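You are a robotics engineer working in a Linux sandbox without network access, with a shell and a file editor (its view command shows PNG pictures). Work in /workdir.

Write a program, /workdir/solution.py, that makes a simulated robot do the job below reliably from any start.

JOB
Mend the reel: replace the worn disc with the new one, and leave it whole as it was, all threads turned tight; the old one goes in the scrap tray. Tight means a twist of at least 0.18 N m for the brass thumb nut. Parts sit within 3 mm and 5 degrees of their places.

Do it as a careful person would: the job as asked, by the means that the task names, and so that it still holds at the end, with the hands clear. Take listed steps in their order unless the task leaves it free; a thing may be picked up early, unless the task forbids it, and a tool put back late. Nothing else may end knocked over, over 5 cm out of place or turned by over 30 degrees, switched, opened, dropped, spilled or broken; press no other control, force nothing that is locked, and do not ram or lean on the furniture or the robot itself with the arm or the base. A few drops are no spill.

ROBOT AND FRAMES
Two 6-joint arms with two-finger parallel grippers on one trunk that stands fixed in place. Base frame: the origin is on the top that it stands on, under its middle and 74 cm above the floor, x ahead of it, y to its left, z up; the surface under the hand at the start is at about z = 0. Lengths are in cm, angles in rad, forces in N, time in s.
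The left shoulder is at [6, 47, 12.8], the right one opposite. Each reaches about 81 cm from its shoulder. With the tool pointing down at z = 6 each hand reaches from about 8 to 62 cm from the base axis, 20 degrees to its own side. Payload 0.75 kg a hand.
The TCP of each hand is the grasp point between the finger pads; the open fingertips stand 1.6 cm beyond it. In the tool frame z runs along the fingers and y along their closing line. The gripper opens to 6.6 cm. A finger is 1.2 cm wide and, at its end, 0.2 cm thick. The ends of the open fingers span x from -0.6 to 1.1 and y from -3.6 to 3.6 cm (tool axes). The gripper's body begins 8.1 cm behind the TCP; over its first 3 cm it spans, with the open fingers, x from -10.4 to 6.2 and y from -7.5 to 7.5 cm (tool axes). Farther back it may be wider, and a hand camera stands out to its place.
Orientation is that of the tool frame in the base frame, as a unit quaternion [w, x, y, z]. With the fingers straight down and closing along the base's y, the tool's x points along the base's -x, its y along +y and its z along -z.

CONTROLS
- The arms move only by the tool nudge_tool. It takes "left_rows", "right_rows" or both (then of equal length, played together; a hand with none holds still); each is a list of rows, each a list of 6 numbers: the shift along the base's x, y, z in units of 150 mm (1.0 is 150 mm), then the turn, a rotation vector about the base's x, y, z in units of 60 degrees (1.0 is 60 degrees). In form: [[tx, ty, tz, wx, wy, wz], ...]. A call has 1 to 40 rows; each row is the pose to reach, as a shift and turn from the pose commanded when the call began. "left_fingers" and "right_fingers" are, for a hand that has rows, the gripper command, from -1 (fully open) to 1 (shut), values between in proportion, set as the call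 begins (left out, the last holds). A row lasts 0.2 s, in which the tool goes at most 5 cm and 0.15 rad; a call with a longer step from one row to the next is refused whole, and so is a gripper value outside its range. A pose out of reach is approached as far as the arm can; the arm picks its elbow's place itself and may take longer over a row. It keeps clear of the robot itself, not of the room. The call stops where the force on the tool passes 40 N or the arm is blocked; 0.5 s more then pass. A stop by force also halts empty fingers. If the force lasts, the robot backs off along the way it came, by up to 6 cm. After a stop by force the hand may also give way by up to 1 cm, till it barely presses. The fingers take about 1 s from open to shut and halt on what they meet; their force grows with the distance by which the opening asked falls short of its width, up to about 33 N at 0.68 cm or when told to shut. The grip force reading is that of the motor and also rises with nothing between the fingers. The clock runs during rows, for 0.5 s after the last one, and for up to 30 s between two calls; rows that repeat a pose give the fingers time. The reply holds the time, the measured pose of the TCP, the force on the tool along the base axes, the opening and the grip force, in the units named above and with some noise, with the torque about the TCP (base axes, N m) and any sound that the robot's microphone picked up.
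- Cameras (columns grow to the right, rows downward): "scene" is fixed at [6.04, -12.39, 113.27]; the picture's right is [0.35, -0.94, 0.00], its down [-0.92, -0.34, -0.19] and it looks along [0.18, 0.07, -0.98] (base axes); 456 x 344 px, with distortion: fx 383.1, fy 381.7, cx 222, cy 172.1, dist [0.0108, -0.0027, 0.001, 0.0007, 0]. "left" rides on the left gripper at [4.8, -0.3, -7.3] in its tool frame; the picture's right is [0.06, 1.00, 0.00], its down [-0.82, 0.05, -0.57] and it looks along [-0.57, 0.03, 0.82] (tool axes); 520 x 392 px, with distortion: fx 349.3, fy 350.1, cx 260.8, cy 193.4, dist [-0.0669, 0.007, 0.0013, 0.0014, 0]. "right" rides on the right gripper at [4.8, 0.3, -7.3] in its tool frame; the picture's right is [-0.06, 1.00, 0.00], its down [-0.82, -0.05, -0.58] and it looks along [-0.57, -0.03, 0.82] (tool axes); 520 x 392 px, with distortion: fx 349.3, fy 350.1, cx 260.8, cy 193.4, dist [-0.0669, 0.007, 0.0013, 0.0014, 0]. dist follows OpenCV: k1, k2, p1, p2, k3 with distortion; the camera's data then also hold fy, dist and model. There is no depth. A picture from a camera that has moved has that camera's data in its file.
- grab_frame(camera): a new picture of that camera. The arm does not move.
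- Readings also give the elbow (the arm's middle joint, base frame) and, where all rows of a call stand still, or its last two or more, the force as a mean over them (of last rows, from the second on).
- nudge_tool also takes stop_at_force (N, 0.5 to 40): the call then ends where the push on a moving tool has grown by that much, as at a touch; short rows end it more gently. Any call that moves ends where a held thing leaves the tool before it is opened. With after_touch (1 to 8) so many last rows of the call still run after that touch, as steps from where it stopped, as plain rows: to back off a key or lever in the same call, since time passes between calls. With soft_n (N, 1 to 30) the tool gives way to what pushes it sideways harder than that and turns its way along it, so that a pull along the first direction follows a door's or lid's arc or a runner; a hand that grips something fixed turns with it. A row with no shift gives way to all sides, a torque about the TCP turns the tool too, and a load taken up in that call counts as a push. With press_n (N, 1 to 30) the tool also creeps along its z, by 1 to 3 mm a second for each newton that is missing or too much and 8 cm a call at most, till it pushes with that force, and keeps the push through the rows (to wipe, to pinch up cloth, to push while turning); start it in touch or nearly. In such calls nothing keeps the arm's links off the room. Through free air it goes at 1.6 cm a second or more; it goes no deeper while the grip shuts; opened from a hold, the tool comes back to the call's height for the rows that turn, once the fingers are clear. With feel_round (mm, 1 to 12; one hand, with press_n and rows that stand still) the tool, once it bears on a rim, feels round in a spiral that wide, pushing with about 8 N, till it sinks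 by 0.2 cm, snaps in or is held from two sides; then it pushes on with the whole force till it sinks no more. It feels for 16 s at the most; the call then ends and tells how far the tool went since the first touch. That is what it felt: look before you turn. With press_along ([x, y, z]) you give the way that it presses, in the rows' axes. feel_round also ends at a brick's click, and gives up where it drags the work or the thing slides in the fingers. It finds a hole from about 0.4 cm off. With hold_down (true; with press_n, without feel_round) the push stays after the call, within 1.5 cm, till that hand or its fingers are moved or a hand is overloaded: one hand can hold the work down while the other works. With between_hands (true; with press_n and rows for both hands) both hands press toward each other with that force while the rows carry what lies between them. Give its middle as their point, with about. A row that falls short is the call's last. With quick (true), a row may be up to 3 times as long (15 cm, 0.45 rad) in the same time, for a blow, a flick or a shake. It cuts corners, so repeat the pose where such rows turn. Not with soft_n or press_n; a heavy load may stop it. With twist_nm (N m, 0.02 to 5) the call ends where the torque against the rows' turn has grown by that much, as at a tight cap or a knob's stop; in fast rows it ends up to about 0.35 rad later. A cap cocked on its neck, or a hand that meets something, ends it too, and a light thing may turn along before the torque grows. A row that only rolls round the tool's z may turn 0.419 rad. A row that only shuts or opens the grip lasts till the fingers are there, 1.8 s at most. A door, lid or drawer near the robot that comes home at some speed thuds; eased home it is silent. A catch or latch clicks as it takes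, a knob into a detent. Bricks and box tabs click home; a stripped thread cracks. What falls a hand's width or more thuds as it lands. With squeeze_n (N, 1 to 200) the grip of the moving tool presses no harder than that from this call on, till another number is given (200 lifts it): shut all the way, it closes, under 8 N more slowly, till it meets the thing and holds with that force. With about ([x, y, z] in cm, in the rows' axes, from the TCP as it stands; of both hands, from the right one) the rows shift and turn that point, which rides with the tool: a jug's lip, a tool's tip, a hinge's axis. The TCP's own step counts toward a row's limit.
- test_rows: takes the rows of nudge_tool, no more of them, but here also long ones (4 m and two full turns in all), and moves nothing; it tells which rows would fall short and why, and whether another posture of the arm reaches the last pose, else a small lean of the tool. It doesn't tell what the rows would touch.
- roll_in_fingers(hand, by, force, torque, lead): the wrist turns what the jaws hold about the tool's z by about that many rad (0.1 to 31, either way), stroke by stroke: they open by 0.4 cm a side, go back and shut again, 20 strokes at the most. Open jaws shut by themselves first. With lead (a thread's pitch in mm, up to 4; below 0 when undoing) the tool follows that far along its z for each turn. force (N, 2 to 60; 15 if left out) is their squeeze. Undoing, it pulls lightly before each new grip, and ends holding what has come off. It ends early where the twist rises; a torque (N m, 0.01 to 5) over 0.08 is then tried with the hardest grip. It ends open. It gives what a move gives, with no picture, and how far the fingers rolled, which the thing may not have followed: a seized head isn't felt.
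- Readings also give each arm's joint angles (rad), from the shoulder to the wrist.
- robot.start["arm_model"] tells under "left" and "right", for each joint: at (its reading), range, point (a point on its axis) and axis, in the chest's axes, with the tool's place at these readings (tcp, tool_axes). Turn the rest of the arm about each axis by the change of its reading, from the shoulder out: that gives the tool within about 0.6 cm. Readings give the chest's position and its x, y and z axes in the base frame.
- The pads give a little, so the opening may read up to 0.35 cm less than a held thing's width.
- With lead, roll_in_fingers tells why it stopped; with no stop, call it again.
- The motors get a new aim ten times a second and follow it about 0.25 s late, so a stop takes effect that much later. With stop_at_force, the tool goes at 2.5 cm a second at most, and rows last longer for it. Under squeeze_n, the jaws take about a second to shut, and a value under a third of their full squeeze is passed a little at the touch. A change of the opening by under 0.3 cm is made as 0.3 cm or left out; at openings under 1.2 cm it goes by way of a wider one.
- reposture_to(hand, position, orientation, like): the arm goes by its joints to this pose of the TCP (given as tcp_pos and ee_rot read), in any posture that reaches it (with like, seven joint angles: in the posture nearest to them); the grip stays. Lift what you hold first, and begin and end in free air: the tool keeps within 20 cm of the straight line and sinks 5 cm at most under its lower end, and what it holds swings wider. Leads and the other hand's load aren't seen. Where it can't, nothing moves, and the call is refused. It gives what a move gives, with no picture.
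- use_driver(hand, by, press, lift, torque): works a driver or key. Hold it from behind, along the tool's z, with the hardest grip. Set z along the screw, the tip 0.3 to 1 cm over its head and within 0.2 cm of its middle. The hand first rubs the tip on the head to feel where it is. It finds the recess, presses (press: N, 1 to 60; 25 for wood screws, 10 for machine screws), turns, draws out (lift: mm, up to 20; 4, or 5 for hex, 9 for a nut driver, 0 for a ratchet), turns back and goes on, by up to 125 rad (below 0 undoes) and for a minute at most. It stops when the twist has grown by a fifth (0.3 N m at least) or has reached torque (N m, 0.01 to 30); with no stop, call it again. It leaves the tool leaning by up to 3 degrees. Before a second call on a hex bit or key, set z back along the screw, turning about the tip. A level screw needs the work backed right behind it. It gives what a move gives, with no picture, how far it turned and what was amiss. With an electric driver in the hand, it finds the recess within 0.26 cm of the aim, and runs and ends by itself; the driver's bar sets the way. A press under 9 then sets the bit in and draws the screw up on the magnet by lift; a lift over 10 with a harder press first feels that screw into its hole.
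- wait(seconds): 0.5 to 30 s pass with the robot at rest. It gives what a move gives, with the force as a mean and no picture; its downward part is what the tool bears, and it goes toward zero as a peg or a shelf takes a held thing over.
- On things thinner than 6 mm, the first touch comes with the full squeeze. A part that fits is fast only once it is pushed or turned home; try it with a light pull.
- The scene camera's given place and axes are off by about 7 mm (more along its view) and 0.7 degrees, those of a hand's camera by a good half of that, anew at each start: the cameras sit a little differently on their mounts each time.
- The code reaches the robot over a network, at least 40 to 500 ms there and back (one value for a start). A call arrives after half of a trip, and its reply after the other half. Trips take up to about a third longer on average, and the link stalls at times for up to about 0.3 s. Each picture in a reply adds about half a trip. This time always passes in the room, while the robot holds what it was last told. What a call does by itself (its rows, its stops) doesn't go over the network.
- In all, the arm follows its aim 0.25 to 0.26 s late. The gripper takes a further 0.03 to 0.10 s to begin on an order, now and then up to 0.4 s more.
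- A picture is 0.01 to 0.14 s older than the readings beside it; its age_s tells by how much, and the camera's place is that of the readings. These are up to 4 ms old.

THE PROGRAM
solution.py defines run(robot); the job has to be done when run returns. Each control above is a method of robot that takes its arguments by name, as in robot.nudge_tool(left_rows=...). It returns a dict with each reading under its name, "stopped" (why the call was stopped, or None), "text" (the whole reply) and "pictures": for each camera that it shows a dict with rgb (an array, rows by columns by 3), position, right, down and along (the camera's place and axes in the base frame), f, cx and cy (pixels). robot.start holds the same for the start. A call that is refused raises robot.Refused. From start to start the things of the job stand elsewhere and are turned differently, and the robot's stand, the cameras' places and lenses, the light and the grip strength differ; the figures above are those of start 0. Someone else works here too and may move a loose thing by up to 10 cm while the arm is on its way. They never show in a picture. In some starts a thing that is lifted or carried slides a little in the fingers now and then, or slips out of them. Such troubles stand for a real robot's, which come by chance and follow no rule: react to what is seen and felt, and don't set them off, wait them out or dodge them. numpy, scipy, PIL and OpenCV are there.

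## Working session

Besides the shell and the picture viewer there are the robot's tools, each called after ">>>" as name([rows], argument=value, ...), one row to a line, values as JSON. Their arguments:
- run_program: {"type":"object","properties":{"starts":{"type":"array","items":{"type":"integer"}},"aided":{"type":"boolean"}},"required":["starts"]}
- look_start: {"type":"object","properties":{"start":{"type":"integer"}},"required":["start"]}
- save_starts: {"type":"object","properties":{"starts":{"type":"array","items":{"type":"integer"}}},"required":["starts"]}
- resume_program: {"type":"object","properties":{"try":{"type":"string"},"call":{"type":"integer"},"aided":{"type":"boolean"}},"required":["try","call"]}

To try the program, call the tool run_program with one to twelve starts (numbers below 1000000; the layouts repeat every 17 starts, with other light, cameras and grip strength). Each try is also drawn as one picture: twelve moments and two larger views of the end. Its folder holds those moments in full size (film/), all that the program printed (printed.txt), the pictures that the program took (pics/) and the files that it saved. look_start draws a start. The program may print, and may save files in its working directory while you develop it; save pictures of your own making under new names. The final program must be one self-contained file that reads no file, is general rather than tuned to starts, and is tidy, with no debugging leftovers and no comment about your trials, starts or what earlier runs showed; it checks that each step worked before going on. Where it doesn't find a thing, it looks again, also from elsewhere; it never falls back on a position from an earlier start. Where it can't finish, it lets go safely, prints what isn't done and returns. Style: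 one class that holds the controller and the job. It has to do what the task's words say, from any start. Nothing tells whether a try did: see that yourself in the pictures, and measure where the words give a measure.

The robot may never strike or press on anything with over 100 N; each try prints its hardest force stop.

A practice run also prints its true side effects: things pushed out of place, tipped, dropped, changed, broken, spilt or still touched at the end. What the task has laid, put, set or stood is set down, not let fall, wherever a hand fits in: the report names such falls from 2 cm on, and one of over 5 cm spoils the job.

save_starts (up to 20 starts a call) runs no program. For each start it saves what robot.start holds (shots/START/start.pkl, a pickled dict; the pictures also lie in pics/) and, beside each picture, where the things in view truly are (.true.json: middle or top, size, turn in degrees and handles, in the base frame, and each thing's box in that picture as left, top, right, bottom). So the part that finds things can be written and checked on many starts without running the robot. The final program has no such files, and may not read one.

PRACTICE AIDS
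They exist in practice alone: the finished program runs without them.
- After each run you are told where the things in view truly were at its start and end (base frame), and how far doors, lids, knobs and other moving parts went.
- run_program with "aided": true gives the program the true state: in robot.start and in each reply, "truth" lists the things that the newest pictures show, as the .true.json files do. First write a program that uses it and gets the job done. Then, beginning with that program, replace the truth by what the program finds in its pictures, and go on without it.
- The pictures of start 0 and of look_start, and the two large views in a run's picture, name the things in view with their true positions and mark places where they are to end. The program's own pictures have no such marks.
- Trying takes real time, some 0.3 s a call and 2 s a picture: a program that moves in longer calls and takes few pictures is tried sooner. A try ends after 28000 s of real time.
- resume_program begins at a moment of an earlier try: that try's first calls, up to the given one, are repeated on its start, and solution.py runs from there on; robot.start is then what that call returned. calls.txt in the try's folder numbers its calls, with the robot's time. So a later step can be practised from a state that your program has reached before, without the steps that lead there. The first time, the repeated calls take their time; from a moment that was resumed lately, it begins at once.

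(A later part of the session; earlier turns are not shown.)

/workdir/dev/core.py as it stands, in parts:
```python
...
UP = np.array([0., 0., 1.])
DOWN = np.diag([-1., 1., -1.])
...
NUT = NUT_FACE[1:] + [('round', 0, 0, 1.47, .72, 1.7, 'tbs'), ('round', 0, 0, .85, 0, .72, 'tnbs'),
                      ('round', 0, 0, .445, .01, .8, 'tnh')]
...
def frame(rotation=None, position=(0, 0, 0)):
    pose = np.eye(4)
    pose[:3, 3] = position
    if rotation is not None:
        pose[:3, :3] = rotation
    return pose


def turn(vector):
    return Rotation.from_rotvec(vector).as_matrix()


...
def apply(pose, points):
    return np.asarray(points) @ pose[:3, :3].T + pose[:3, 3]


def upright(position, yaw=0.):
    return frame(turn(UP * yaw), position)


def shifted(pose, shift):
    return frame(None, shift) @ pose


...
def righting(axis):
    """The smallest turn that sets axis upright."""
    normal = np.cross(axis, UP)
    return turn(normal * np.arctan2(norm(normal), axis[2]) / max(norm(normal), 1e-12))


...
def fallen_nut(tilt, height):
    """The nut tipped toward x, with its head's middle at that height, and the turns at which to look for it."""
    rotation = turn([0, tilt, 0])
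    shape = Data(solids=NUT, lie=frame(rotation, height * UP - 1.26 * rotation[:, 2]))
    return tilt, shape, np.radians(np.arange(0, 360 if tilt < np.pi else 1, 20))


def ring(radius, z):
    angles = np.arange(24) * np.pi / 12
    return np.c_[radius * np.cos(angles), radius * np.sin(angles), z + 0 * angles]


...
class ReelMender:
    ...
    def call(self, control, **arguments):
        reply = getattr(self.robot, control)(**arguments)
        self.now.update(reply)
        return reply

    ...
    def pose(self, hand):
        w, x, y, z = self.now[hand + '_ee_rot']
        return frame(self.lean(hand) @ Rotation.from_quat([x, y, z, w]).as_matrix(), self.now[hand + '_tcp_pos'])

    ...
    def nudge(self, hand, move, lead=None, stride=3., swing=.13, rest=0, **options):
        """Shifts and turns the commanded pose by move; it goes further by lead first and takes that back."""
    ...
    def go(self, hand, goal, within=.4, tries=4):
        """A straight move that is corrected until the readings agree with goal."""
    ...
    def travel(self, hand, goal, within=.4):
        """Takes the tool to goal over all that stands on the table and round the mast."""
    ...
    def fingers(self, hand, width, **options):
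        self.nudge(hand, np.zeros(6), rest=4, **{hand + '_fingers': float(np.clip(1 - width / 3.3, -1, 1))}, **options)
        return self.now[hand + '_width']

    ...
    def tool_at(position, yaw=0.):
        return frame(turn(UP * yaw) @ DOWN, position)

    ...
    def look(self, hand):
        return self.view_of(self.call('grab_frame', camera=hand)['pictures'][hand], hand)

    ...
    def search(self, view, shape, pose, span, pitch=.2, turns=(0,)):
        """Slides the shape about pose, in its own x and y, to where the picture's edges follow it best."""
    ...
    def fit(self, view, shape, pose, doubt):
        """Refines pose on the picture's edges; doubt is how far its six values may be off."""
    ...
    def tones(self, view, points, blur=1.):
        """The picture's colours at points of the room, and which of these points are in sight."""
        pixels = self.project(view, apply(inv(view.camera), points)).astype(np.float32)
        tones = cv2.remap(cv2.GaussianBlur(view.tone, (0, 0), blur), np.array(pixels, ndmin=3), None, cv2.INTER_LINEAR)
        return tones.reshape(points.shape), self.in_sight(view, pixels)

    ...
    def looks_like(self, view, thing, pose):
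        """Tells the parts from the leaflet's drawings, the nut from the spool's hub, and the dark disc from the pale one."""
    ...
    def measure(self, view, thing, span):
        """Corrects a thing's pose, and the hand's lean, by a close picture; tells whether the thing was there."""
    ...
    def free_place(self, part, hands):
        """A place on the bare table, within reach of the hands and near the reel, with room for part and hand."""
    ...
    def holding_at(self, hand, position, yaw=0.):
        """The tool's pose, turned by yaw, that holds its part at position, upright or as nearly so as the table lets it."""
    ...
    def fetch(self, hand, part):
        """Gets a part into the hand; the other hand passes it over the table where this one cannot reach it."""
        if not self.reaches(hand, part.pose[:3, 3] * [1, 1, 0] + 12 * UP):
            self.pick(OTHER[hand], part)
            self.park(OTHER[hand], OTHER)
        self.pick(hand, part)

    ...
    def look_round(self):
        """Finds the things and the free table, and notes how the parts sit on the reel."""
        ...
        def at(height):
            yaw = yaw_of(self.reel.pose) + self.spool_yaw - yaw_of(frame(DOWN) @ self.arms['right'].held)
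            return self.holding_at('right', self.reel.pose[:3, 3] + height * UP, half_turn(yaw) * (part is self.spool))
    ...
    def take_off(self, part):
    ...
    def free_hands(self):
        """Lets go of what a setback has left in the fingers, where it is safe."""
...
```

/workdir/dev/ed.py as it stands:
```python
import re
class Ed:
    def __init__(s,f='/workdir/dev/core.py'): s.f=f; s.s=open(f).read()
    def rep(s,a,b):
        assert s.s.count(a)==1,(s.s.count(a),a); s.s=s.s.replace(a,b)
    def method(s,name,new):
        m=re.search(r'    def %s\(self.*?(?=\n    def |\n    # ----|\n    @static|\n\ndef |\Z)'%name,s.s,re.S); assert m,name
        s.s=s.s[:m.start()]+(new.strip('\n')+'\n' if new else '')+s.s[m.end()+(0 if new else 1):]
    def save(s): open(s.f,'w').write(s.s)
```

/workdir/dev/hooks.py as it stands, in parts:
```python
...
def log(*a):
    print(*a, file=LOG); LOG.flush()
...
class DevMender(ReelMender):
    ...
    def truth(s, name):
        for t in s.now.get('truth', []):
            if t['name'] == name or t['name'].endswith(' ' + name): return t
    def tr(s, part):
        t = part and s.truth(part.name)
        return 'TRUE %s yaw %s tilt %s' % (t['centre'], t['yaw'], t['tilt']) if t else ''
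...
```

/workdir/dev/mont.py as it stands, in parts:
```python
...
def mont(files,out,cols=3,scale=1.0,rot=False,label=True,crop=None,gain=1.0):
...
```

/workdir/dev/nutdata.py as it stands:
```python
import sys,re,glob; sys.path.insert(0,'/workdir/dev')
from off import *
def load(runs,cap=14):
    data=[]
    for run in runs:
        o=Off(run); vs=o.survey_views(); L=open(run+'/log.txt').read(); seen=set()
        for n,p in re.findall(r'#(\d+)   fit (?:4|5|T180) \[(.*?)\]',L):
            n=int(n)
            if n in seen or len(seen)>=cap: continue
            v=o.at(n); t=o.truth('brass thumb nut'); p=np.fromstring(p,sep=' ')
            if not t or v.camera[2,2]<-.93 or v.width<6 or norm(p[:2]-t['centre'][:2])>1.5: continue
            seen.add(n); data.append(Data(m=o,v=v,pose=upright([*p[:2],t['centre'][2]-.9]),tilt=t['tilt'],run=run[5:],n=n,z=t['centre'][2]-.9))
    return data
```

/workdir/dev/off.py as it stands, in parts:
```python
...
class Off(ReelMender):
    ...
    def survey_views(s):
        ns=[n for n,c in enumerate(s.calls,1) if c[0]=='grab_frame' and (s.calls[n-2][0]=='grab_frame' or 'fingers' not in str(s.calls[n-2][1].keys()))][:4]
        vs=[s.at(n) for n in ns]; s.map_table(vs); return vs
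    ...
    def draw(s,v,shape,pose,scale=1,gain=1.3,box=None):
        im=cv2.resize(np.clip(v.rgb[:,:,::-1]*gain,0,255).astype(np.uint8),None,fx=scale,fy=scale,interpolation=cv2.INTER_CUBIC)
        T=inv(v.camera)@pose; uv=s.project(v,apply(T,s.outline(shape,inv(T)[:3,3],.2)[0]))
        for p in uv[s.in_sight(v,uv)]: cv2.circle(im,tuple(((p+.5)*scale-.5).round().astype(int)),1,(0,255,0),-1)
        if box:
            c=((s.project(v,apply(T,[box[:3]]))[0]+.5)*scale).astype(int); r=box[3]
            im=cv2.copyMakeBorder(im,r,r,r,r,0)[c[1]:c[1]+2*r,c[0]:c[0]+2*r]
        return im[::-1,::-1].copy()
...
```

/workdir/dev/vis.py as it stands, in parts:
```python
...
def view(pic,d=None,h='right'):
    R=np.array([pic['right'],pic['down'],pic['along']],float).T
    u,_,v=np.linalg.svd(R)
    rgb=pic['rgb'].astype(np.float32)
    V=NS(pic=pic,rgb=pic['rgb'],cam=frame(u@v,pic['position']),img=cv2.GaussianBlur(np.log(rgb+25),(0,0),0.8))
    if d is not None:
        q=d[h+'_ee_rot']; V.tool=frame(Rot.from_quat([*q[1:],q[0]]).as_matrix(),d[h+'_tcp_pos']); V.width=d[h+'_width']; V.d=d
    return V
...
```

```bash
cd /workdir && cat > dev/t2.py <<'E'
import sys; sys.path.insert(0,'dev')
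from nutdata import *
def brass(o,v,pose):
    t,s=o.tones(v,apply(pose,np.vstack([ring(.9,1.3),ring(1.3,1.3)])),.5); return np.percentile((t-o.wood[v.hand])@[0,1,-1],[25,50,75])
ims=[]
for run in sorted(glob.glob('runs/018_start*'))+sorted(glob.glob('runs/023_start*')):
    o=Off(run); o.survey_views(); out=[]
    for n,c in enumerate(o.calls[:260],1):
        if c[0]!='grab_frame': continue
        v=o.at(n); t=o.truth('brass thumb nut')
        if not t or v.camera[2,2]>-.93 or v.width<6: continue
        h=o.search(v,NUT,upright(np.array(t['centre'])-.9*UP),3); r=o.fit(v,NUT,h.pose,[1,1,1,.03,.03,.01])
        if r.match>.75 and r.seen>.6:
            b=brass(o,v,r.pose); out.append(b.round(2).tolist())
            if b[1]<.2: ims.append(o.draw(v,NUT,r.pose,3,box=(0,0,1,100),gain=1))
    print(run[5:],out[:6])
o=Off('runs/023_start18'); o.survey_views()
for n,p in ((129,[15.15,3.16,-.55]),(139,[5.01,-14.62,-.16]),(142,[15.13,-20.55,-.53])): print(brass(o,o.at(n),upright(p)))
if ims: mont(ims[:8],'viz/m.png',8)
E
python dev/t2.py
```

```text
018_start11 [[0.35, 0.38, 0.39], [0.36, 0.38, 0.39]]
018_start13 [[0.36, 0.39, 0.4], [0.36, 0.38, 0.4], [0.36, 0.4, 0.41]]
018_start17 [[0.36, 0.38, 0.39]]
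018_start18 [[0.41, 0.43, 0.44], [0.41, 0.43, 0.44], [0.4, 0.42, 0.43]]
018_start19 [[0.39, 0.41, 0.44], [0.38, 0.42, 0.44]]
018_start20 [[0.33, 0.35, 0.37], [0.34, 0.35, 0.38], [0.22, 0.4, 0.43]]
018_start21 [[0.05, 0.11, 0.17], [0.05, 0.11, 0.17], [0.42, 0.44, 0.45]]
018_start22 [[0.36, 0.39, 0.4], [0.36, 0.39, 0.4]]
018_start24 [[0.34, 0.39, 0.4], [0.34, 0.39, 0.4]]
018_start26 [[0.36, 0.4, 0.41], [0.36, 0.4, 0.42], [0.4, 0.43, 0.44]]
018_start31 [[0.37, 0.4, 0.41], [0.37, 0.39, 0.4]]
018_start33 [[0.41, 0.44, 0.45], [0.41, 0.44, 0.45]]
023_start18 [[0.41, 0.43, 0.44], [0.41, 0.43, 0.44], [0.4, 0.42, 0.43], [0.33, 0.37, 0.4], [0.34, 0.4, 0.41], [0.34, 0.38, 0.41]]
023_start19 [[0.39, 0.41, 0.44], [0.38, 0.42, 0.44], [0.35, 0.4, 0.45], [0.07, 0.16, 0.29], [-0.05, 0.01, 0.12], [-0.02, 0.03, 0.14]]
023_start21 [[0.05, 0.11, 0.17], [0.05, 0.11, 0.17], [0.42, 0.44, 0.45], [0.36, 0.38, 0.42], [0.42, 0.45, 0.47], [0.37, 0.44, 0.46]]
023_start26 [[0.36, 0.4, 0.41], [0.36, 0.4, 0.41], [0.4, 0.42, 0.44], [0.32, 0.36, 0.4]]
[-0.01  0.03  0.05]
[-0.03  0.05  0.1 ]
[0.02 0.03 0.26]
```

```bash
cd /workdir/dev && cat > t.py <<'E'
from ed import Ed
e=Ed()
e.rep('''"""A straight move that is corrected until the readings agree with goal."""''','''"""A straight move that is corrected until the readings agree with goal, or something bears the tool."""''')
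e.rep("""                raise RuntimeError(f'the {hand} hand was stopped: {stopped}')
""","""                raise RuntimeError(f'the {hand} hand was stopped: {stopped}')
            if -1 < move[2] < 0 and self.now[hand + '_wrist_force'][2] > 15:
                self.nudge(hand, move * [0, 0, -1, 0, 0, 0])
                break
""")
e.rep("fallen_nut(np.pi, .54)","fallen_nut(np.pi, .7)")
e.rep('''        """Tells the parts from the leaflet's drawings, the nut from the spool's hub, and the dark disc from the pale one."""''',
'''        """Tells the parts from the leaflet's drawings, the nut from wood and the spool's hub, and the discs apart."""''')
e.rep("""            offset = (pose - self.spool.pose)[:3, 3]
            return norm(offset[:2]) > 2.4 or offset[2] > 4
""","""            face, offset = self.tones(view, apply(pose, ring(1, 1.3)))[0], (pose - self.spool.pose)[:3, 3]
            brass, glare = (face - self.wood[view.hand]) @ [0, 1, -1] > .2, face[:, 1] > 5.5
            return np.mean(brass | glare) > .5 and (norm(offset[:2]) > 2.4 or offset[2] > 4)
""")
e.rep("""        found, tilt = max(fits, key=lambda fit: fit[0].match * self.looks_like(view, thing, fit[0].pose))
""","""        # The upright nut's outline fits one that lies on its face fairly well, but not the other way round.
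        found, tilt = max(fits, key=lambda fit: (fit[0].match + .1 * (fit[1] == np.pi)) * self.looks_like(view, thing, fit[0].pose))
""")
e.rep("""            grasp = frame(turn([0, .6, 0]) @ DOWN, (.8, 0, 1.85))
            self.go(hand, shifted(grasp, position + 4 * UP))
            if not self.measure(self.look(hand), part, 1.4):
                raise RuntimeError('the nut is not to be seen')
            return shifted(grasp, part.pose[:3, 3])
""","""            return frame(turn([0, .6, 0]) @ DOWN, position + (.8, 0, 1.85))
""")
e.save()
E
python t.py; cd ..; cat > dev/e11.py <<'E'
class Done(Exception): pass
def script(m):
    m.look_round(); m.take_off(m.nut)
    def stop(part): raise Done
    m.take_off = stop
    step = m.step; cnt = [0]
    def counted():
        cnt[0] += 1
        if cnt[0] > 12: raise LookupError('test limit')
        return step()
    m.step = counted
    flips = 0
    for k in range(5):
        try:
            m.fetch('right', m.nut)
            m.nut.tilt = 1; place = m.free_place(m.nut, ['right']); m.nut.tilt = 0
            m.travel('right', m.holding_at('right', place + (10 + k * .4) * UP))
            m.arms['right'].part = None; m.nut.lost = True; m.nut.pose = upright(place)
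            m.fingers('right', 6.6); m.call('wait', seconds=2)
        except RuntimeError as e:
            print('own', e); place = m.pose('right')[:3, 3] * [1, 1, 0]; m.free_hands()
        m.go('right', m.tool_at(place + 16 * UP), 1); m.look('right')
        print('drop', place, m.tr(m.nut), 't', m.now['t']); log('!!! DROP', m.tr(m.nut))
        flips += 'tilt 0' not in m.tr(m.nut); cnt[0] = 0
        try: m.run(); return
        except Done: print('  recovered', m.tr(m.nut), m.nut.pose[:3, 3], 't', m.now['t'], 'steps', cnt[0])
        if flips > 1: return
E
cat dev/core.py dev/hooks.py dev/e11.py > solution.py
```

```text
(no output)
```

>>> run_program(starts=[19,21,26,17], aided=true)

```text
start 19: the program ran to its end; ended at 1202 s after 903 calls; force stops 1, the hardest at 46 N; side effects: none; picture: runs/024_start19/film.png
truly, at the start (base frame, cm): new disc middle [26.7, -1.9, 2.7], turned -108.0 degrees; walnut spool middle [23.0, -32.0, 6.1], turned -90.0 degrees; brass thumb nut middle [23.0, -32.0, 8.9], turned -90.0 degrees; scrap top [17.7, 14.1, 0.4], turned -113.0 degrees; reel leaflet middle [57.4, -36.4, 13.3], turned -71.0 degrees
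truly, at the end (base frame, cm): 
drop [ 24. -15.   0.] TRUE [24.2, -14.8, 0.9] yaw -59.0 tilt 0 t 212.6
  recovered TRUE [24.2, -14.8, 0.9] yaw -59.0 tilt 0 [ 24.04 -14.91   0.22] t 224.7 steps 2
drop [ 24. -15.   0.] TRUE [20.2, -3.8, 0.9] yaw 132.0 tilt 180 t 264.0
Setback: the right hand was stopped: stopped in row 6 (right hand): the force on the tool passed its limit at 46 N (the readings are from after the stop); the commanded pose is now the measured one
Setback: the nut found no rest on the table
Setback: the nut has turned over
  recovered TRUE [17.5, 1.8, 0.9] yaw 44.0 tilt 0 [17.35  1.65  0.29] t 522.8 steps 5
drop [21.  2.  0.] TRUE [21.3, 4.3, 0.9] yaw -43.0 tilt 180 t 562.3
Setback: the right hand did not get to [ 35. -50.  13.]
Setback: the right hand did not get to [ 35. -50.  13.]
Setback: the right hand did not get to [ 35. -50.  13.]
Setback: the right hand did not get to [ 35. -50.  12.]
Setback: the right hand did not get to [ 35. -50.  13.]
Giving up: test limit
Not done: the worn disc is not in the scrap tray; the nut is not tight; the new disc is not in its place; the nut is not in its place

start 21: the program ran to its end; ended at 1222 s after 953 calls; force stops 1, the hardest at 44 N; side effects: none; picture: runs/024_start21/film.png
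truly, at the start (base frame, cm): new disc middle [12.8, -1.2, 2.7], turned -60.0 degrees; walnut spool middle [13.0, -27.0, 6.1], turned -90.0 degrees; brass thumb nut middle [13.0, -27.0, 8.9], turned -90.0 degrees; scrap top [1.5, 18.1, 0.4], turned -116.0 degrees; reel leaflet middle [34.5, -49.0, 13.3], turned -89.0 degrees; spool of line middle [56.5, 40.0, 3.0], turned 0.0 degrees; reel grease can middle [58.5, 50.0, 2.5], turned -14.0 degrees
truly, at the end (base frame, cm): new disc middle [12.7, 0.7, 2.7], turned -58.0 degrees; walnut spool middle [12.9, -27.0, 6.1], turned -77.0 degrees; brass thumb nut middle [17.6, -6.4, 0.9], turned 69.0 degrees; scrap top [1.5, 18.1, 0.4], turned -116.0 degrees; reel leaflet middle [26.9, -62.5, 13.3], turned -88.0 degrees; scrap tray middle [1.5, 18.1, 1.4], turned -116.0 degrees
drop [ 26. -11.   0.] TRUE [26.0, -10.8, 0.9] yaw -95.0 tilt 0 t 216.0
Setback: the nut was not where it had been
  recovered TRUE [24.2, -18.9, 0.9] yaw -100.0 tilt 0 [ 23.89 -18.86   0.21] t 231.3 steps 2
drop [ 26. -11.   0.] TRUE [29.8, -6.1, 0.9] yaw 29.0 tilt 180 t 271.6
Setback: the nut found no rest on the table
Setback: the right hand was stopped: stopped in row 3 (right hand): the arm was blocked (forearm on something outside); the commanded pose is now the measured one
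Setback: the right hand was stopped: stopped in row 4 (right hand): the arm was blocked (forearm on something outside); the commanded pose is now the measured one
Setback: the right hand was stopped: stopped in row 4 (right hand): the arm was blocked (forearm on something outside); the commanded pose is now the measured one
Setback: the right hand was stopped: stopped in row 4 (right hand): the arm was blocked (forearm on something outside); the commanded pose is now the measured one
Setback: the right hand was stopped: stopped in row 2 (right hand): the arm was blocked (forearm on something outside); the commanded pose is now the measured one
Setback: the right hand was stopped: stopped in row 3 (right hand): the arm was blocked (forearm on something outside); the commanded pose is now the measured one
Setback: the right hand was stopped: stopped in row 2 (right hand): the arm was blocked (forearm on something outside); the commanded pose is now the measured one
Setback: the right hand was stopped: stopped in row 3 (right hand): the arm was blocked (forearm on something outside); the commanded pose is now the measured one
Setback: the right hand was stopped: stopped in row 3 (right hand): the force on the tool passed its limit at 44 N (the readings are from after the stop); the commanded pose is now the measured one
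Giving up: test limit
Not done: the worn disc is not in the scrap tray; the nut is not tight; the new disc is not in its place; the nut is not in its place

start 26: the program ran to its end; ended at 625 s after 352 calls; force stops 0; side effects: none; picture: runs/024_start26/film.png
truly, at the start (base frame, cm): new disc middle [10.8, 1.8, 2.7], turned -78.0 degrees; walnut spool middle [13.0, -27.0, 6.1], turned -90.0 degrees; brass thumb nut middle [13.0, -27.0, 8.9], turned -90.0 degrees; scrap top [23.4, 16.7, 0.4], turned -126.0 degrees; reel leaflet middle [46.5, -38.5, 13.3], turned -80.0 degrees; spool of line middle [56.5, 40.0, 3.0], turned 0.0 degrees; reel grease can middle [58.5, 50.0, 2.5], turned -14.0 degrees; scrap tray middle [23.4, 16.7, 1.4], turned -126.0 degrees
truly, at the end (base frame, cm): new disc middle [10.8, 1.8, 2.7], turned -78.0 degrees; walnut spool middle [13.0, -27.0, 6.1], turned -90.0 degrees; brass thumb nut middle [26.2, -10.4, 0.9], turned -59.0 degrees; scrap top [23.4, 16.7, 0.4], turned -126.0 degrees; spares block middle [10.8, 1.8, 1.6], turned -78.0 degrees; scrap tray middle [23.4, 16.7, 1.4], turned -126.0 degrees; reel leaflet middle [46.5, -38.5, 13.3], turned -80.0 degrees
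own the nut slipped out of the fingers
drop [ 25.6  -13.96   0.  ] TRUE [25.5, -19.1, 0.9] yaw -125.0 tilt 0 t 243.3
  recovered TRUE [25.5, -19.1, 0.9] yaw -125.0 tilt 0 [ 25.41 -19.08   0.05] t 257.7 steps 2
drop [ 25. -10.   0.]  t 303.6
  recovered TRUE [21.8, -9.5, 0.9] yaw -148.0 tilt 0 [21.69 -9.58  0.03] t 453.0 steps 4
drop [ 25. -10.   0.] TRUE [25.0, 0.7, 1.3] yaw -156.0 tilt 50 t 497.8
  recovered TRUE [26.2, -10.4, 0.9] yaw -59.0 tilt 0 [ 26.11 -10.4    0.02] t 624.7 steps 3

start 17: the program ran to its end; ended at 458 s after 290 calls; force stops 0; side effects: none; picture: runs/024_start17/film.png
truly, at the start (base frame, cm): new disc middle [19.9, 4.8, 2.7], turned -99.0 degrees; walnut spool middle [28.0, -17.0, 6.1], turned -90.0 degrees; brass thumb nut middle [28.0, -17.0, 8.9], turned -90.0 degrees; scrap top [19.7, 27.4, 0.4], turned -63.0 degrees; spares block middle [19.9, 4.8, 1.6], turned -99.0 degrees; scrap tray middle [19.7, 27.4, 1.4], turned -63.0 degrees; reel leaflet middle [63.9, -28.1, 13.3], turned -88.0 degrees
truly, at the end (base frame, cm): new disc middle [19.9, 4.8, 2.7], turned -99.0 degrees; walnut spool middle [28.0, -17.0, 6.1], turned -90.0 degrees; brass thumb nut middle [24.6, -32.5, 0.9], turned 56.0 degrees; scrap top [19.7, 27.4, 0.4], turned -63.0 degrees; scrap tray middle [19.7, 27.4, 1.4], turned -63.0 degrees; spares block middle [19.9, 4.8, 1.6], turned -99.0 degrees; reel leaflet middle [63.9, -28.1, 13.3], turned -88.0 degrees
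drop [ 27. -33.   0.] TRUE [26.5, -38.3, 0.9] yaw 62.0 tilt 180 t 233.5
  recovered TRUE [24.8, -32.5, 0.9] yaw 122.0 tilt 0 [ 24.52 -32.01   0.17] t 297.5 steps 3
drop [ 27. -33.   0.] TRUE [31.2, -30.0, 0.9] yaw 131.0 tilt 180 t 328.5
  recovered TRUE [24.6, -32.5, 0.9] yaw 56.0 tilt 0 [ 24.35 -31.99   0.18] t 457.9 steps 4
```

```bash
cd /workdir; f(){ sed 's/  */ /g; s/\[ /[/g; s/ \]/]/g' runs/024_start$1/log.txt | awk '/!!! DROP/{k++} k>='$2 | grep -E "slide|> (pick|park)|!|go r" | grep -v "! nudge" | cut -c1-150 | head -$3; }; f 21 2 48; echo; f 19 2 44
```

```text
!!! DROP TRUE [29.8, -6.1, 0.9] yaw 29.0 tilt 180
#160 go r [17. -9. 32.] n 1 miss [-0.28 -0.41 -0.68 -0.71 0.86 1.28]
#163 go r [26.2 -5.91 12.72] n 1 miss [0.19 0.35 -0.21 0.09 -0.17 -0.69]
#166 go r [26.2 -5.91 12.72] n 3 miss [0. 0.02 0.32 0.43 -0.16 -0.]
#169 go r [29.45 -6.21 5.82] n 2 miss [0.25 0.1 0.08 0.4 -0.22 -0.23]
#170 > pick right nut t 288.8
#173 go r [26.56 -6.2 11.91] n 2 miss [-0.05 -0.07 -0.26 -0.24 0.28 -0.13]
#176 go r [29.47 -6.19 5.76] n 2 miss [0.18 0.32 -0.01 0.18 -0.34 -0.23]
#179 go r [29.57 -6.19 5.05] n 1 miss [-0.01 0. 0.12 -0.28 0.23 0.1]
#186 slide r [29.57 -6.19 2.35] left 0.00 F [0.0, 0.1, 2.5] 
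#194 slide r [29.64 -6.14 4.1] left 0.00 F [-0.1, 0.9, -4.0] TRUE [29.8, -6.2, 3.1] yaw 29.0 tilt 179
#194 > park right t 314.9
#196 go r [27.21 -10.95 7.66] n 2 miss [0.08 -0.01 0.04 0. -0.22 0.26]
#197 go r [27.21 -10.95 3.46] n 1 miss [0.07 0.09 -0. -0.13 -0.12 -0.18]
#202 slide r [27.21 -10.95 0.36] left 2.49 F [-2.3, -3.5, 3.6] TRUE [26.6, -11.2, 1.5] yaw 35.0 tilt 146
#203 go r [27.2 -11.04 13.] n 1 miss [-0.28 -0.28 0.75 0.53 -0.1 0.56]
#204 go r [32.21 -19.95 13.] n 1 miss [0.19 -0.19 -0.21 -0.31 -0.51 -0.29]
#206 go r [32.21 -19.95 7.66] n 2 miss [0.05 0.32 -0.04 0.51 -0.3 0.42]
#207 go r [32.21 -19.95 3.46] n 1 miss [-0.15 -0.04 0.24 -0.13 0.21 -0.12]
#212 slide r [32.21 -19.95 0.36] left 2.39 F [2.3, 1.4, 2.1] TRUE [31.6, -20.2, 1.5] yaw 34.0 tilt 147
#217 slide r [32.19 -20.01 4.72] left 0.00 F [-1.2, -0.5, -3.1] 
#220 go r [27.97 -20.06 12.87] n 2 miss [0.03 0.03 -0.11 0.17 -0.18 -0.35]
#223 go r [30.51 -20.26 5.97] n 2 miss [-0.1 0.07 0.15 -0.23 0.21 0.45]
#224 > pick right nut t 354.6
#227 go r [27.72 -20.3 11.83] n 2 miss [0.02 -0.08 -0.11 0.04 0.29 -0.12]
#229 go r [30.63 -20.32 5.71] n 1 miss [0.12 0.16 -0.33 -0.22 -0.14 -0.12]
#232 go r [30.69 -20.33 5.05] n 1 miss [-0.07 0.1 -0.02 0.01 0.2 -0.01]
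#239 slide r [30.69 -20.33 2.35] left 0.00 F [0.9, 0.7, 2.3] 
#243 go r [30.69 -20.33 2.05] n 4 miss [0.04 -0.01 0.14 0. 0.09 -0.24]
#248 slide r [30.66 -20.31 3.93] left 0.00 F [-0.7, 0.1, -3.2] TRUE [30.9, -20.2, 2.9] yaw 25.0 tilt 180
#248 > park right t 383.8
#250 go r [32.04 -19.98 7.56] n 2 miss [-0.08 -0.12 -0.16 -0.43 0.07 0.09]
#252 go r [32.04 -19.98 3.36] n 2 miss [-0.01 0.1 0.15 -0.03 -0.04 -0.15]
#258 slide r [32.04 -19.98 0.26] left 2.43 F [-1.8, 0.0, 1.1] TRUE [31.6, -20.3, 1.5] yaw 29.0 tilt 146
#259 go r [32.03 -20.07 13.] n 1 miss [-0.09 -0.02 0.68 0.83 -0.94 0.36]
#260 go r [31.04 -1.98 13.] n 1 miss [-0.22 -0.09 0.81 0.08 0.57 0.33]
#261 go r [31.04 -1.98 7.56] n 1 miss [0.1 0.2 0.08 0.17 0.21 -0.17]
#263 go r [31.04 -1.98 3.36] n 2 miss [0.08 0.03 0.18 0.23 -0.52 0.05]
#268 slide r [31.04 -1.98 0.26] left 2.61 F [-0.1, 0.3, 2.9] TRUE [30.5, -1.9, 1.5] yaw 28.0 tilt 146
#269 go r [30.97 -1.9 13.] n 1 miss [-0.28 -0.12 0.23 0.29 0.36 0.15]
#270 go r [9.04 -15.98 13.] n 1 miss [0.01 0.01 -0.68 -0.31 0.78 -0.26]
#271 go r [9.04 -15.98 7.56] n 1 miss [0.3 0.15 -0.07 -0.38 -0.05 -0.11]
#272 go r [9.04 -15.98 3.36] n 1 miss [0.02 0.03 -0.19 -0.13 0.09 -0.07]
#277 slide r [9.04 -15.98 0.26] left 2.46 F [0.2, 1.0, 0.0] TRUE [8.5, -16.3, 1.5] yaw 28.0 tilt 149
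#277 ! SETBACK in park the nut found no rest on the table
#295 slide r [8.94 -15.99 11.07] left 0.00 F [-1.6, -0.2, -4.5] TRUE [8.7, -16.2, 10.1] yaw 28.0 tilt 149
#295 > park right t 440.6
#296 go r [9. -16.02 13.] n 1 miss [-0.17 -0.3 -0.29 -0.37 0.22 0.35]

!!! DROP TRUE [20.2, -3.8, 0.9] yaw 132.0 tilt 180
#156 go r [17. -9. 32.] n 1 miss [-0.42 -0.21 -0.29 -0.17 0.22 0.78]
#161 go r [17.16 -5.47 11.79] n 3 miss [0.03 -0.02 0.37 0.36 -0.18 0.23]
#163 go r [20.12 -4.25 5.99] n 1 miss [-0.06 0.01 -0.39 -0.62 0. 0.22]
#164 > pick right nut t 278.0
#167 go r [17.08 -3.94 12.] n 2 miss [-0.08 -0.07 -0.13 -0.34 0.17 0.11]
#170 go r [20.01 -4.19 5.99] n 2 miss [0.07 -0.05 0.07 -0.28 0.12 -0.23]
#173 go r [20.08 -3.93 5.12] n 1 miss [0.02 0.11 0.09 0.3 -0.22 0.23]
#180 slide r [20.08 -3.93 2.42] left 0.00 F [-0.2, 0.8, 1.5] 
#187 slide r [20.07 -4. 4.16] left 0.00 F [1.2, 0.0, -4.1] TRUE [20.2, -3.9, 2.8] yaw 132.0 tilt 179
#187 > park right t 303.5
#188 go r [20.07 -3.99 13.] n 1 miss [-0.04 -0.39 -0.31 -0.57 -0. -0.23]
#189 go r [22.52 -15.07 13.] n 1 miss [0.11 -0.21 -0.85 -0.3 0.31 -1.6]
#190 go r [22.52 -15.07 7.41] n 1 miss [0.03 0.21 -0.26 -0.72 0.17 0.22]
#191 go r [22.52 -15.07 3.21] n 1 miss [0.02 -0.15 -0.02 0.14 0.06 -0.03]
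#197 slide r [22.52 -15.07 0.11] left 2.13 F [0.3, 1.8, 0.9] TRUE [23.4, -14.6, 1.6] yaw 123.0 tilt 137
#202 slide r [22.59 -15.1 4.24] left 0.00 F [0.6, 1.0, -3.6] 
#205 go r [21.08 -15.03 12.64] n 2 miss [0.04 -0.07 0.08 0.18 -0.1 -0.]
#207 go r [24.72 -14.49 5.9] n 1 miss [0.07 0.01 -0.03 0.01 -0.17 -0.]
#208 > pick right nut t 331.9
#211 go r [21.79 -14.14 11.86] n 2 miss [-0.1 -0.08 -0.01 -0.27 0.12 -0.01]
#214 go r [24.71 -14.4 5.84] n 2 miss [0.05 0.03 -0.1 -0.1 0.06 0.11]
#220 go r [25.57 -14.18 4.94] n 4 miss [-0.01 -0.02 0.05 -0.01 -0.02 -0.03]
#228 slide r [25.57 -14.18 2.24] left 0.00 F [-2.0, -0.6, 0.5] 
#232 go r [25.57 -14.18 1.94] n 4 miss [0.02 -0.01 0.1 -0.12 0.2 0.01]
#238 slide r [25.57 -14.18 3.84] left 0.00 F [0.6, 0.4, -3.9] TRUE [25.1, -14.3, 3.1] yaw 155.0 tilt 180
#238 > park right t 369.3
#240 go r [22.41 -15. 7.09] n 2 miss [0.03 0.1 0.32 0.29 -0.2 -0.09]
#241 go r [22.41 -15. 2.89] n 1 miss [0. 0.02 -0.05 -0.43 0.02 -0.15]
#246 slide r [22.41 -15. -0.21] left 2.48 F [-0.3, -1.6, 0.3] TRUE [23.0, -14.7, 1.6] yaw 111.0 tilt 100
#247 go r [22.5 -15.17 13.] n 1 miss [0.07 -0.08 0.47 0.68 -0.51 0.17]
#248 go r [13.41 -22. 13.] n 1 miss [-0.07 -0.18 -0.61 -0.96 0.38 -0.1]
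#249 go r [13.41 -22. 7.09] n 1 miss [0. 0.02 -0.05 -0.15 0.02 -0.24]
#250 go r [13.41 -22. 2.89] n 1 miss [-0.04 0.13 0.04 0.02 -0.13 -0.05]
#255 slide r [13.41 -22. -0.21] left 2.46 F [1.3, -1.1, 2.6] TRUE [14.0, -21.8, 1.6] yaw 112.0 tilt 101
#256 go r [13.52 -22.22 13.] n 1 miss [0.1 -0.13 0.32 0.36 -0.26 0.03]
#257 go r [29.41 -43. 13.] n 1 miss [0.28 0.06 -0.05 0.23 -2.38 0.24]
#258 go r [29.41 -43. 7.09] n 1 miss [-0.17 -0.09 -0.09 0.27 0.36 0.1]
#259 ! SETBACK in park the right hand was stopped: stopped in row 6 (right hand): the force on the tool passed its limit at 46 N (the readings are fro
#271 slide r [30.59 -42.79 10.52] left 0.00 F [-1.3, 0.9, -3.0] TRUE [31.2, -42.4, 9.9] yaw 101.0 tilt 97
#271 > park right t 413.8
#273 go r [29.41 -43. 7.09] n 2 miss [0.07 0.22 0.04 0.42 -0.12 0.05]
#274 go r [29.41 -43. 2.89] n 1 miss [-0.08 -0.31 -0.1 -0.63 -0.17 -0.4]
#278 slide r [29.41 -43. -0.21] left 3.11 F [3.2, 3.1, 0.5] TRUE [30.1, -42.4, 2.2] yaw 110.0 tilt 100
```

View /workdir/runs/024_start21/film.png

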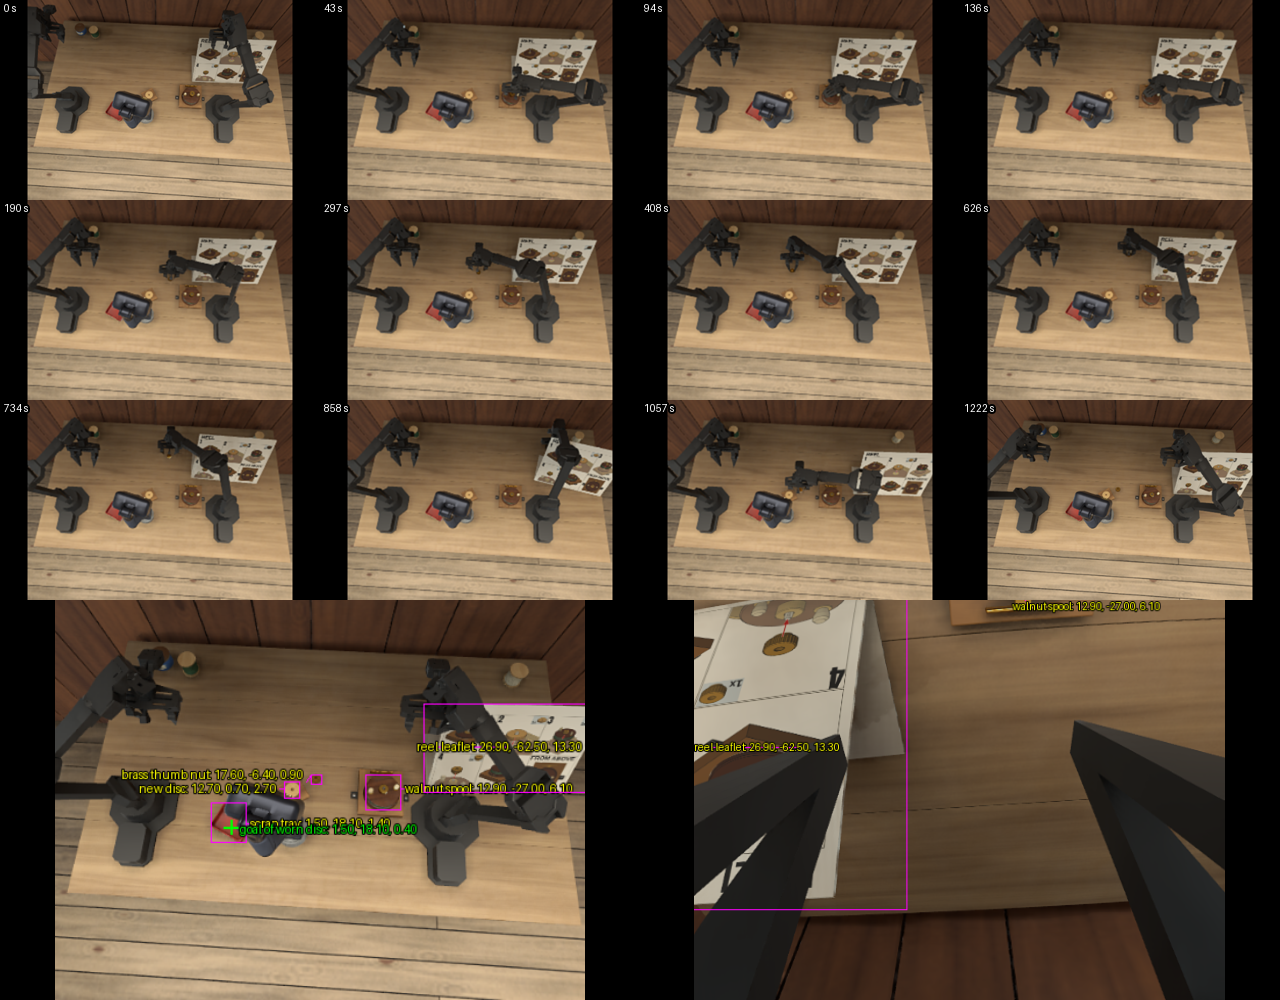

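```bash
cd /workdir && sed 's/  */ /g; s/\[ /[/g; s/ \]/]/g' runs/024_start19/log.txt | grep -m1 -B16 "did not get" | grep -v "^ ~" | cut -c1-260; python - <<'E'
import pickle,numpy as np
st,calls,*_=pickle.load(open('runs/024_start19/rec.pkl','rb'))
print(st['arm_model']['right']['range'])
for n in list(range(175,262,9))+list(range(540,640,6)):
    r=calls[n-1][2]
    if not isinstance(r,str) and 'right_elbow' in r: print(n,r['right_tcp_pos'],r['right_joint angles'],r['right_elbow'])
E
sed 's/  */ /g; s/\[ /[/g; s/ \]/]/g' runs/024_start26/log.txt | awk '/!!! DROP/{k++} k>=2' | grep -E "slide|> (pick|park|find)|!|spot|fit" | cut -c1-130 | awk '!/fit/ || (/m 0.[789]/)' | head -60
```

```text
#555 fit T89 [37.43 -50.15 -0.58] yaw 177.6 z [0.1 -0.] m 0.63 s 1.00
#555 fit T180 [37.44 -50.15 0.05] yaw 0.6 z [-0.4 0.2] m 0.80 s 1.00
#557 go r [37.44 -50.15 5.05] n 1 miss [0.03 -0.09 0.02 -0. -0.14 -0.12]
#564 slide r [37.44 -50.15 2.35] left 0.00 F [1.1, -0.8, 2.0] 
#567 go r [37.44 -50.15 2.05] n 3 miss [0.02 0.07 0.04 0.11 -0.14 0.11]
#572 slide r [37.32 -50.22 4.02] left 0.00 F [-0.3, 0.4, -3.2] TRUE [37.7, -50.3, 3.0] yaw -23.0 tilt 180
#572 > park right t 809.3
#574 go r [36.5 -50.08 7.28] n 2 miss [0.07 0.04 -0.04 0.22 0.01 -0.23]
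#575 go r [36.5 -50.08 3.08] n 1 miss [0.17 -0.16 0.28 -0.12 -0.7 0.01]
#582 slide r [36.5 -50.08 -0.02] left 2.11 F [4.0, -0.5, -2.7] TRUE [37.5, -49.5, 1.5] yaw -27.0 tilt 148
#587 slide r [36.58 -49.93 4.08] left 0.00 F [-1.2, -1.5, -4.1] 
#587 > sight right nut t 826.5
#592 ! SETBACK in sight the right hand did not get to [35. -50. 13.]
[[-3.05433, 3.05433], [-1.81514, 1.22173], [0.0, 0.0], [0.03491, 3.10669], [-3.05433, 3.05433], [-1.8326, 2.19911], [-3.05433, 3.05433]]
175 [20.19, -3.94, 4.25] [1.244, 0.443, 0.0, 1.58, 0.019, 1.114, 1.236] [11.8, -29.71, 37.3]
184 [19.95, -4.17, 2.65] [1.246, 0.469, 0.0, 1.595, 0.026, 1.089, 1.234] [12.0, -29.1, 36.9]
193 [22.46, -15.12, 2.66] [1.496, 0.253, 0.0, 2.218, -1.056, 0.937, 2.272] [6.98, -33.79, 40.39]
202 [22.62, -15.21, 4.4] [1.494, 0.206, 0.0, 2.213, -1.03, 0.967, 2.22] [6.9, -35.12, 41.0]
211 [21.89, -14.06, 11.87] [1.11, 0.075, 0.0, 1.85, 0.023, 1.206, 1.103] [9.6, -39.6, 42.3]
220 [25.58, -14.16, 4.89] [0.808, 0.482, 0.0, 1.627, 0.442, 1.482, 0.66] [19.19, -33.08, 36.61]
229 [25.49, -14.15, 1.82] [0.81, 0.539, 0.0, 1.649, 0.449, 1.415, 0.625] [20.2, -32.09, 35.5]
238 [25.71, -14.21, 4.05] [0.81, 0.494, 0.0, 1.634, 0.435, 1.457, 0.656] [19.4, -32.91, 36.4]
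247 [22.43, -15.09, 12.53] [1.497, 0.026, 0.0, 2.105, -0.883, 1.143, 1.941] [6.5, -40.31, 42.6]
256 [13.42, -22.09, 12.68] [1.833, -0.169, 0.0, 2.325, -0.777, 1.332, 2.155] [5.8, -46.21, 43.41]
540 [38.81, -50.02, 2.99] [-0.075, 0.499, 0.0, 1.67, -0.028, 1.58, -0.068] [25.5, -48.48, 36.3]
546 [34.82, -50.08, 12.7] [-0.115, -0.171, 0.0, 2.107, 0.014, 1.196, -0.122] [6.8, -47.09, 43.39]
552 [34.71, -50.2, 12.12] [-0.122, -0.169, 0.0, 2.128, 0.019, 1.169, -0.133] [6.8, -47.11, 43.38]
558 [37.41, -50.03, 4.59] [-0.105, 0.047, 0.0, 2.164, 0.017, 0.925, -0.119] [13.29, -47.8, 42.5]
564 [37.41, -50.2, 2.25] [-0.11, 0.099, 0.0, 2.194, 0.019, 0.841, -0.126] [14.88, -47.99, 42.11]
570 [37.38, -50.24, 3.09] [-0.11, 0.08, 0.0, 2.182, 0.014, 0.874, -0.119] [14.31, -47.91, 42.18]
576 [36.39, -49.96, 2.69] [-0.194, -0.108, 0.0, 2.78, 2.702, 0.356, -2.854] [8.59, -47.5, 43.3]
582 [36.58, -49.93, 2.08] [-0.195, -0.066, 0.0, 2.78, 2.738, 0.401, -2.899] [9.9, -47.79, 43.11]
588 [36.7, -50.05, 4.54] [-0.194, -0.192, 0.0, 2.758, 2.567, 0.274, -2.709] [6.1, -47.01, 43.4]
594 [35.14, -49.91, 12.83] [-0.112, -0.162, 0.0, 2.094, 0.017, 1.201, -0.12] [6.99, -47.1, 43.41]
600 [38.25, -49.1, 5.01] [-0.073, 0.059, 0.0, 2.129, 0.016, 0.946, -0.084] [13.68, -47.59, 42.39]
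606 [38.24, -49.24, 2.56] [-0.079, 0.112, 0.0, 2.162, 0.019, 0.86, -0.087] [15.2, -47.69, 41.88]
612 [38.44, -49.16, 2.02] [-0.075, 0.127, 0.0, 2.164, 0.016, 0.838, -0.091] [15.7, -47.7, 41.8]
618 [39.41, -50.03, 7.51] [-0.073, 0.429, 0.0, 1.609, -0.03, 1.695, -0.072] [23.8, -48.3, 37.58]
624 [39.2, -50.06, 2.36] [-0.073, 0.508, 0.0, 1.672, -0.031, 1.552, -0.07] [25.71, -48.41, 36.09]
630 [39.21, -50.04, 3.69] [-0.073, 0.49, 0.0, 1.655, -0.03, 1.595, -0.07] [25.3, -48.39, 36.51]
636 [37.33, -50.31, 6.09] [-0.113, 0.014, 0.0, 2.145, 0.016, 0.976, -0.124] [12.32, -47.69, 42.71]
!!! DROP 
#158 > find nut t 303.6
#160 spot nut 0.94 [28.64 -9.06 1.28]
#163 fit 5 [29.48 -8.95 -0.7] yaw 0.0 z [0.1 0.1] m 0.81 s 1.00
#163 fit T180 [29.45 -8.96 -0.23] yaw 0.0 z [-0.2 -0.1] m 0.87 s 1.00
#165 fit T180 [29.53 -8.9 -0.08] yaw 0.0 z [-0. -0.1] m 0.77 s 1.00
#165 > pick right nut t 316.2
#169 fit 5 [29.49 -9.15 -0.8] yaw 0.0 z [0. -0.] m 0.81 s 1.00
#169 fit T89 [29.49 -9.13 -1.] yaw 174.4 z [0.1 -0.] m 0.70 s 1.00
#169 fit T180 [29.51 -9.14 -0.4] yaw -0.0 z [-0.4 0.1] m 0.87 s 1.00
#172 fit 5 [29.57 -8.92 -0.55] yaw -0.0 z [0.1 0.] m 0.73 s 1.00
#172 fit T180 [29.59 -8.92 -0.14] yaw -0.0 z [0. -0.] m 0.84 s 1.00
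#182 slide r [29.59 -8.92 2.16] left 0.00 F [0.2, 0.0, 2.8] 
#192 slide r [29.5 -9.06 3.69] left 0.00 F [0.8, 0.6, -3.1] TRUE [29.7, -9.0, 3.3] yaw -29.0 tilt 180
#192 > park right t 354.8
#202 slide r [23.62 -10.15 -0.1] left 1.92 F [1.2, -0.6, 1.1] TRUE [24.4, -9.9, 1.6] yaw -39.0 tilt 134
#208 slide r [23.7 -10.26 3.82] left 0.00 F [-0.2, -0.1, -3.1] 
#212 fit 5 [25.39 -10.21 -0.77] yaw 0.5 z [0. 0.1] m 0.79 s 1.00
#212 fit T89 [25.29 -10.21 -0.76] yaw 178.7 z [0.1 -0.] m 0.75 s 1.00
#212 fit T180 [25.36 -10.21 -0.27] yaw 0.5 z [-0.2 -0.1] m 0.94 s 1.00
#214 fit T180 [25.43 -10.16 -0.12] yaw 0.5 z [-0.3 -0.1] m 0.84 s 1.00
#214 > pick right nut t 385.4
#218 fit 5 [25.39 -10.19 -0.79] yaw 0.5 z [0. 0.] m 0.74 s 1.00
#218 fit T89 [25.34 -10.2 -0.88] yaw -176.3 z [-0. 0.] m 0.70 s 1.00
#218 fit T180 [25.37 -10.19 -0.3] yaw 0.5 z [-0.1 -0.1] m 0.95 s 1.00
#221 fit T180 [25.42 -10.15 -0.13] yaw 0.5 z [-0.3 -0.] m 0.79 s 1.00
#230 slide r [26.22 -10.15 2.02] left 0.00 F [0.2, -0.7, 2.0] 
#240 slide r [26.14 -10.2 3.7] left 0.00 F [1.4, 1.6, -4.0] TRUE [25.6, -10.2, 3.1] yaw -37.0 tilt 180
#240 > park right t 422.6
#249 slide r [23.32 -10.05 -0.29] left 2.27 F [-0.2, 1.7, 1.0] TRUE [24.1, -9.7, 1.6] yaw -77.0 tilt 99
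#255 slide r [23.44 -10.06 3.98] left 0.00 F [-1.3, -1.2, -3.9] 
#259 fit 5 [21.59 -9.58 0.26] yaw 0.3 z [-0.2 -0.1] m 0.91 s 1.00
#261 fit 5 [21.67 -9.57 0.03] yaw 0.3 z [0.2 -0.1] m 0.88 s 1.00
#261 > pick right nut t 453.0
#265 fit 5 [21.71 -9.68 -0.26] yaw 0.3 z [-0.2 0.] m 0.92 s 1.00
#268 fit 5 [21.68 -9.58 0.01] yaw 0.3 z [0.1 0.] m 0.87 s 1.00
#274 slide r [21.7 -9.58 2.31] left 0.00 F [-0.6, 1.2, 1.7] 
#283 slide r [21.69 -9.7 3.9] left 0.00 F [0.0, 0.4, -3.8] TRUE [21.9, -9.6, 2.9] yaw -147.0 tilt 0
#286 ! nudge_tool ['heard: thud']
!!! DROP TRUE [25.0, 0.7, 1.3] yaw -156.0 tilt 50
#289 > find nut t 497.8
#292 spot nut 0.71 [24.55 0.84 -0.58]
#296 fit T48 [24.84 0.81 -0.03] yaw 91.1 z [0. 0.3] m 0.90 s 1.00
#298 fit T48 [24.8 0.89 0.17] yaw 90.3 z [-0. 0.5] m 0.86 s 1.00
#298 > pick right nut t 543.2
#302 fit T48 [24.72 0.8 0.03] yaw 89.9 z [0. 0.3] m 0.91 s 1.00
#305 fit T48 [24.78 0.88 0.16] yaw 90.4 z [-0. 0.6] m 0.90 s 1.00
#318 slide r [24.78 0.88 2.46] left 0.00 F [0.5, 0.9, 2.4] 
#327 slide r [24.69 0.71 3.98] left 0.00 F [0.7, -0.3, -3.2] TRUE [24.7, 0.8, 3.2] yaw -157.0 tilt 50
#327 > park right t 586.8
#340 slide r [26.19 -10.1 0.09] left 1.76 F [-1.8, -1.6, 2.9] TRUE [25.7, -10.2, 1.1] yaw -59.0 tilt 16
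#346 slide r [26.05 -10.17 3.86] left 0.00 F [0.1, 0.1, -3.1] 
#350 fit 5 [26.08 -10.5 -0.19] yaw 179.9 z [-0. -0.] m 0.95 s 1.00
#352 fit 5 [26.09 -10.4 0.02] yaw 179.9 z [0.1 0.] m 0.89 s 1.00
```

```bash
cd /workdir/dev && cat > t.py <<'E'
from ed import Ed
e=Ed()
e.method('holding_at','''
    def holding_at(self, hand, position, yaw=0.):
        """The tool's pose, turned by yaw, that holds its part at position, upright or as nearly so as the table lets it."""
        part, held, tool = self.arms[hand].part, self.arms[hand].held, self.tool_at((0, 0, 0), yaw)
        axis = (tool @ held)[:3, :3] @ [np.sin(part.tilt), 0, np.cos(part.tilt)]
        if part.tilt:
            angle = np.arctan2(axis[0], axis[2])
            tool = frame(turn([0, np.clip(-angle, -.8, .6) * (abs(angle) < 2.85), 0])) @ tool
            return shifted(tool, position + 1.2 * UP - apply(tool @ held, UP))
        if part is not self.nut:
            tool = frame(righting(axis)) @ tool
        return shifted(tool, position - (tool @ held)[:3, 3])
''')
e.rep("axis=-1) < 25 + spare","axis=-1) < 25 + 2 * spare")
e.rep("""                setbacks.append(str(error))
                if setbacks.count(str(error)) > 5:
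""","""                setbacks.append(str(error).split(':')[0])
                if setbacks.count(setbacks[-1]) > (2 if 'stopped' in setbacks[-1] else 5):
""")
e.save()
E
python t.py; cd ..; cat dev/core.py dev/hooks.py dev/e11.py > solution.py
```

```text
(no output)
```

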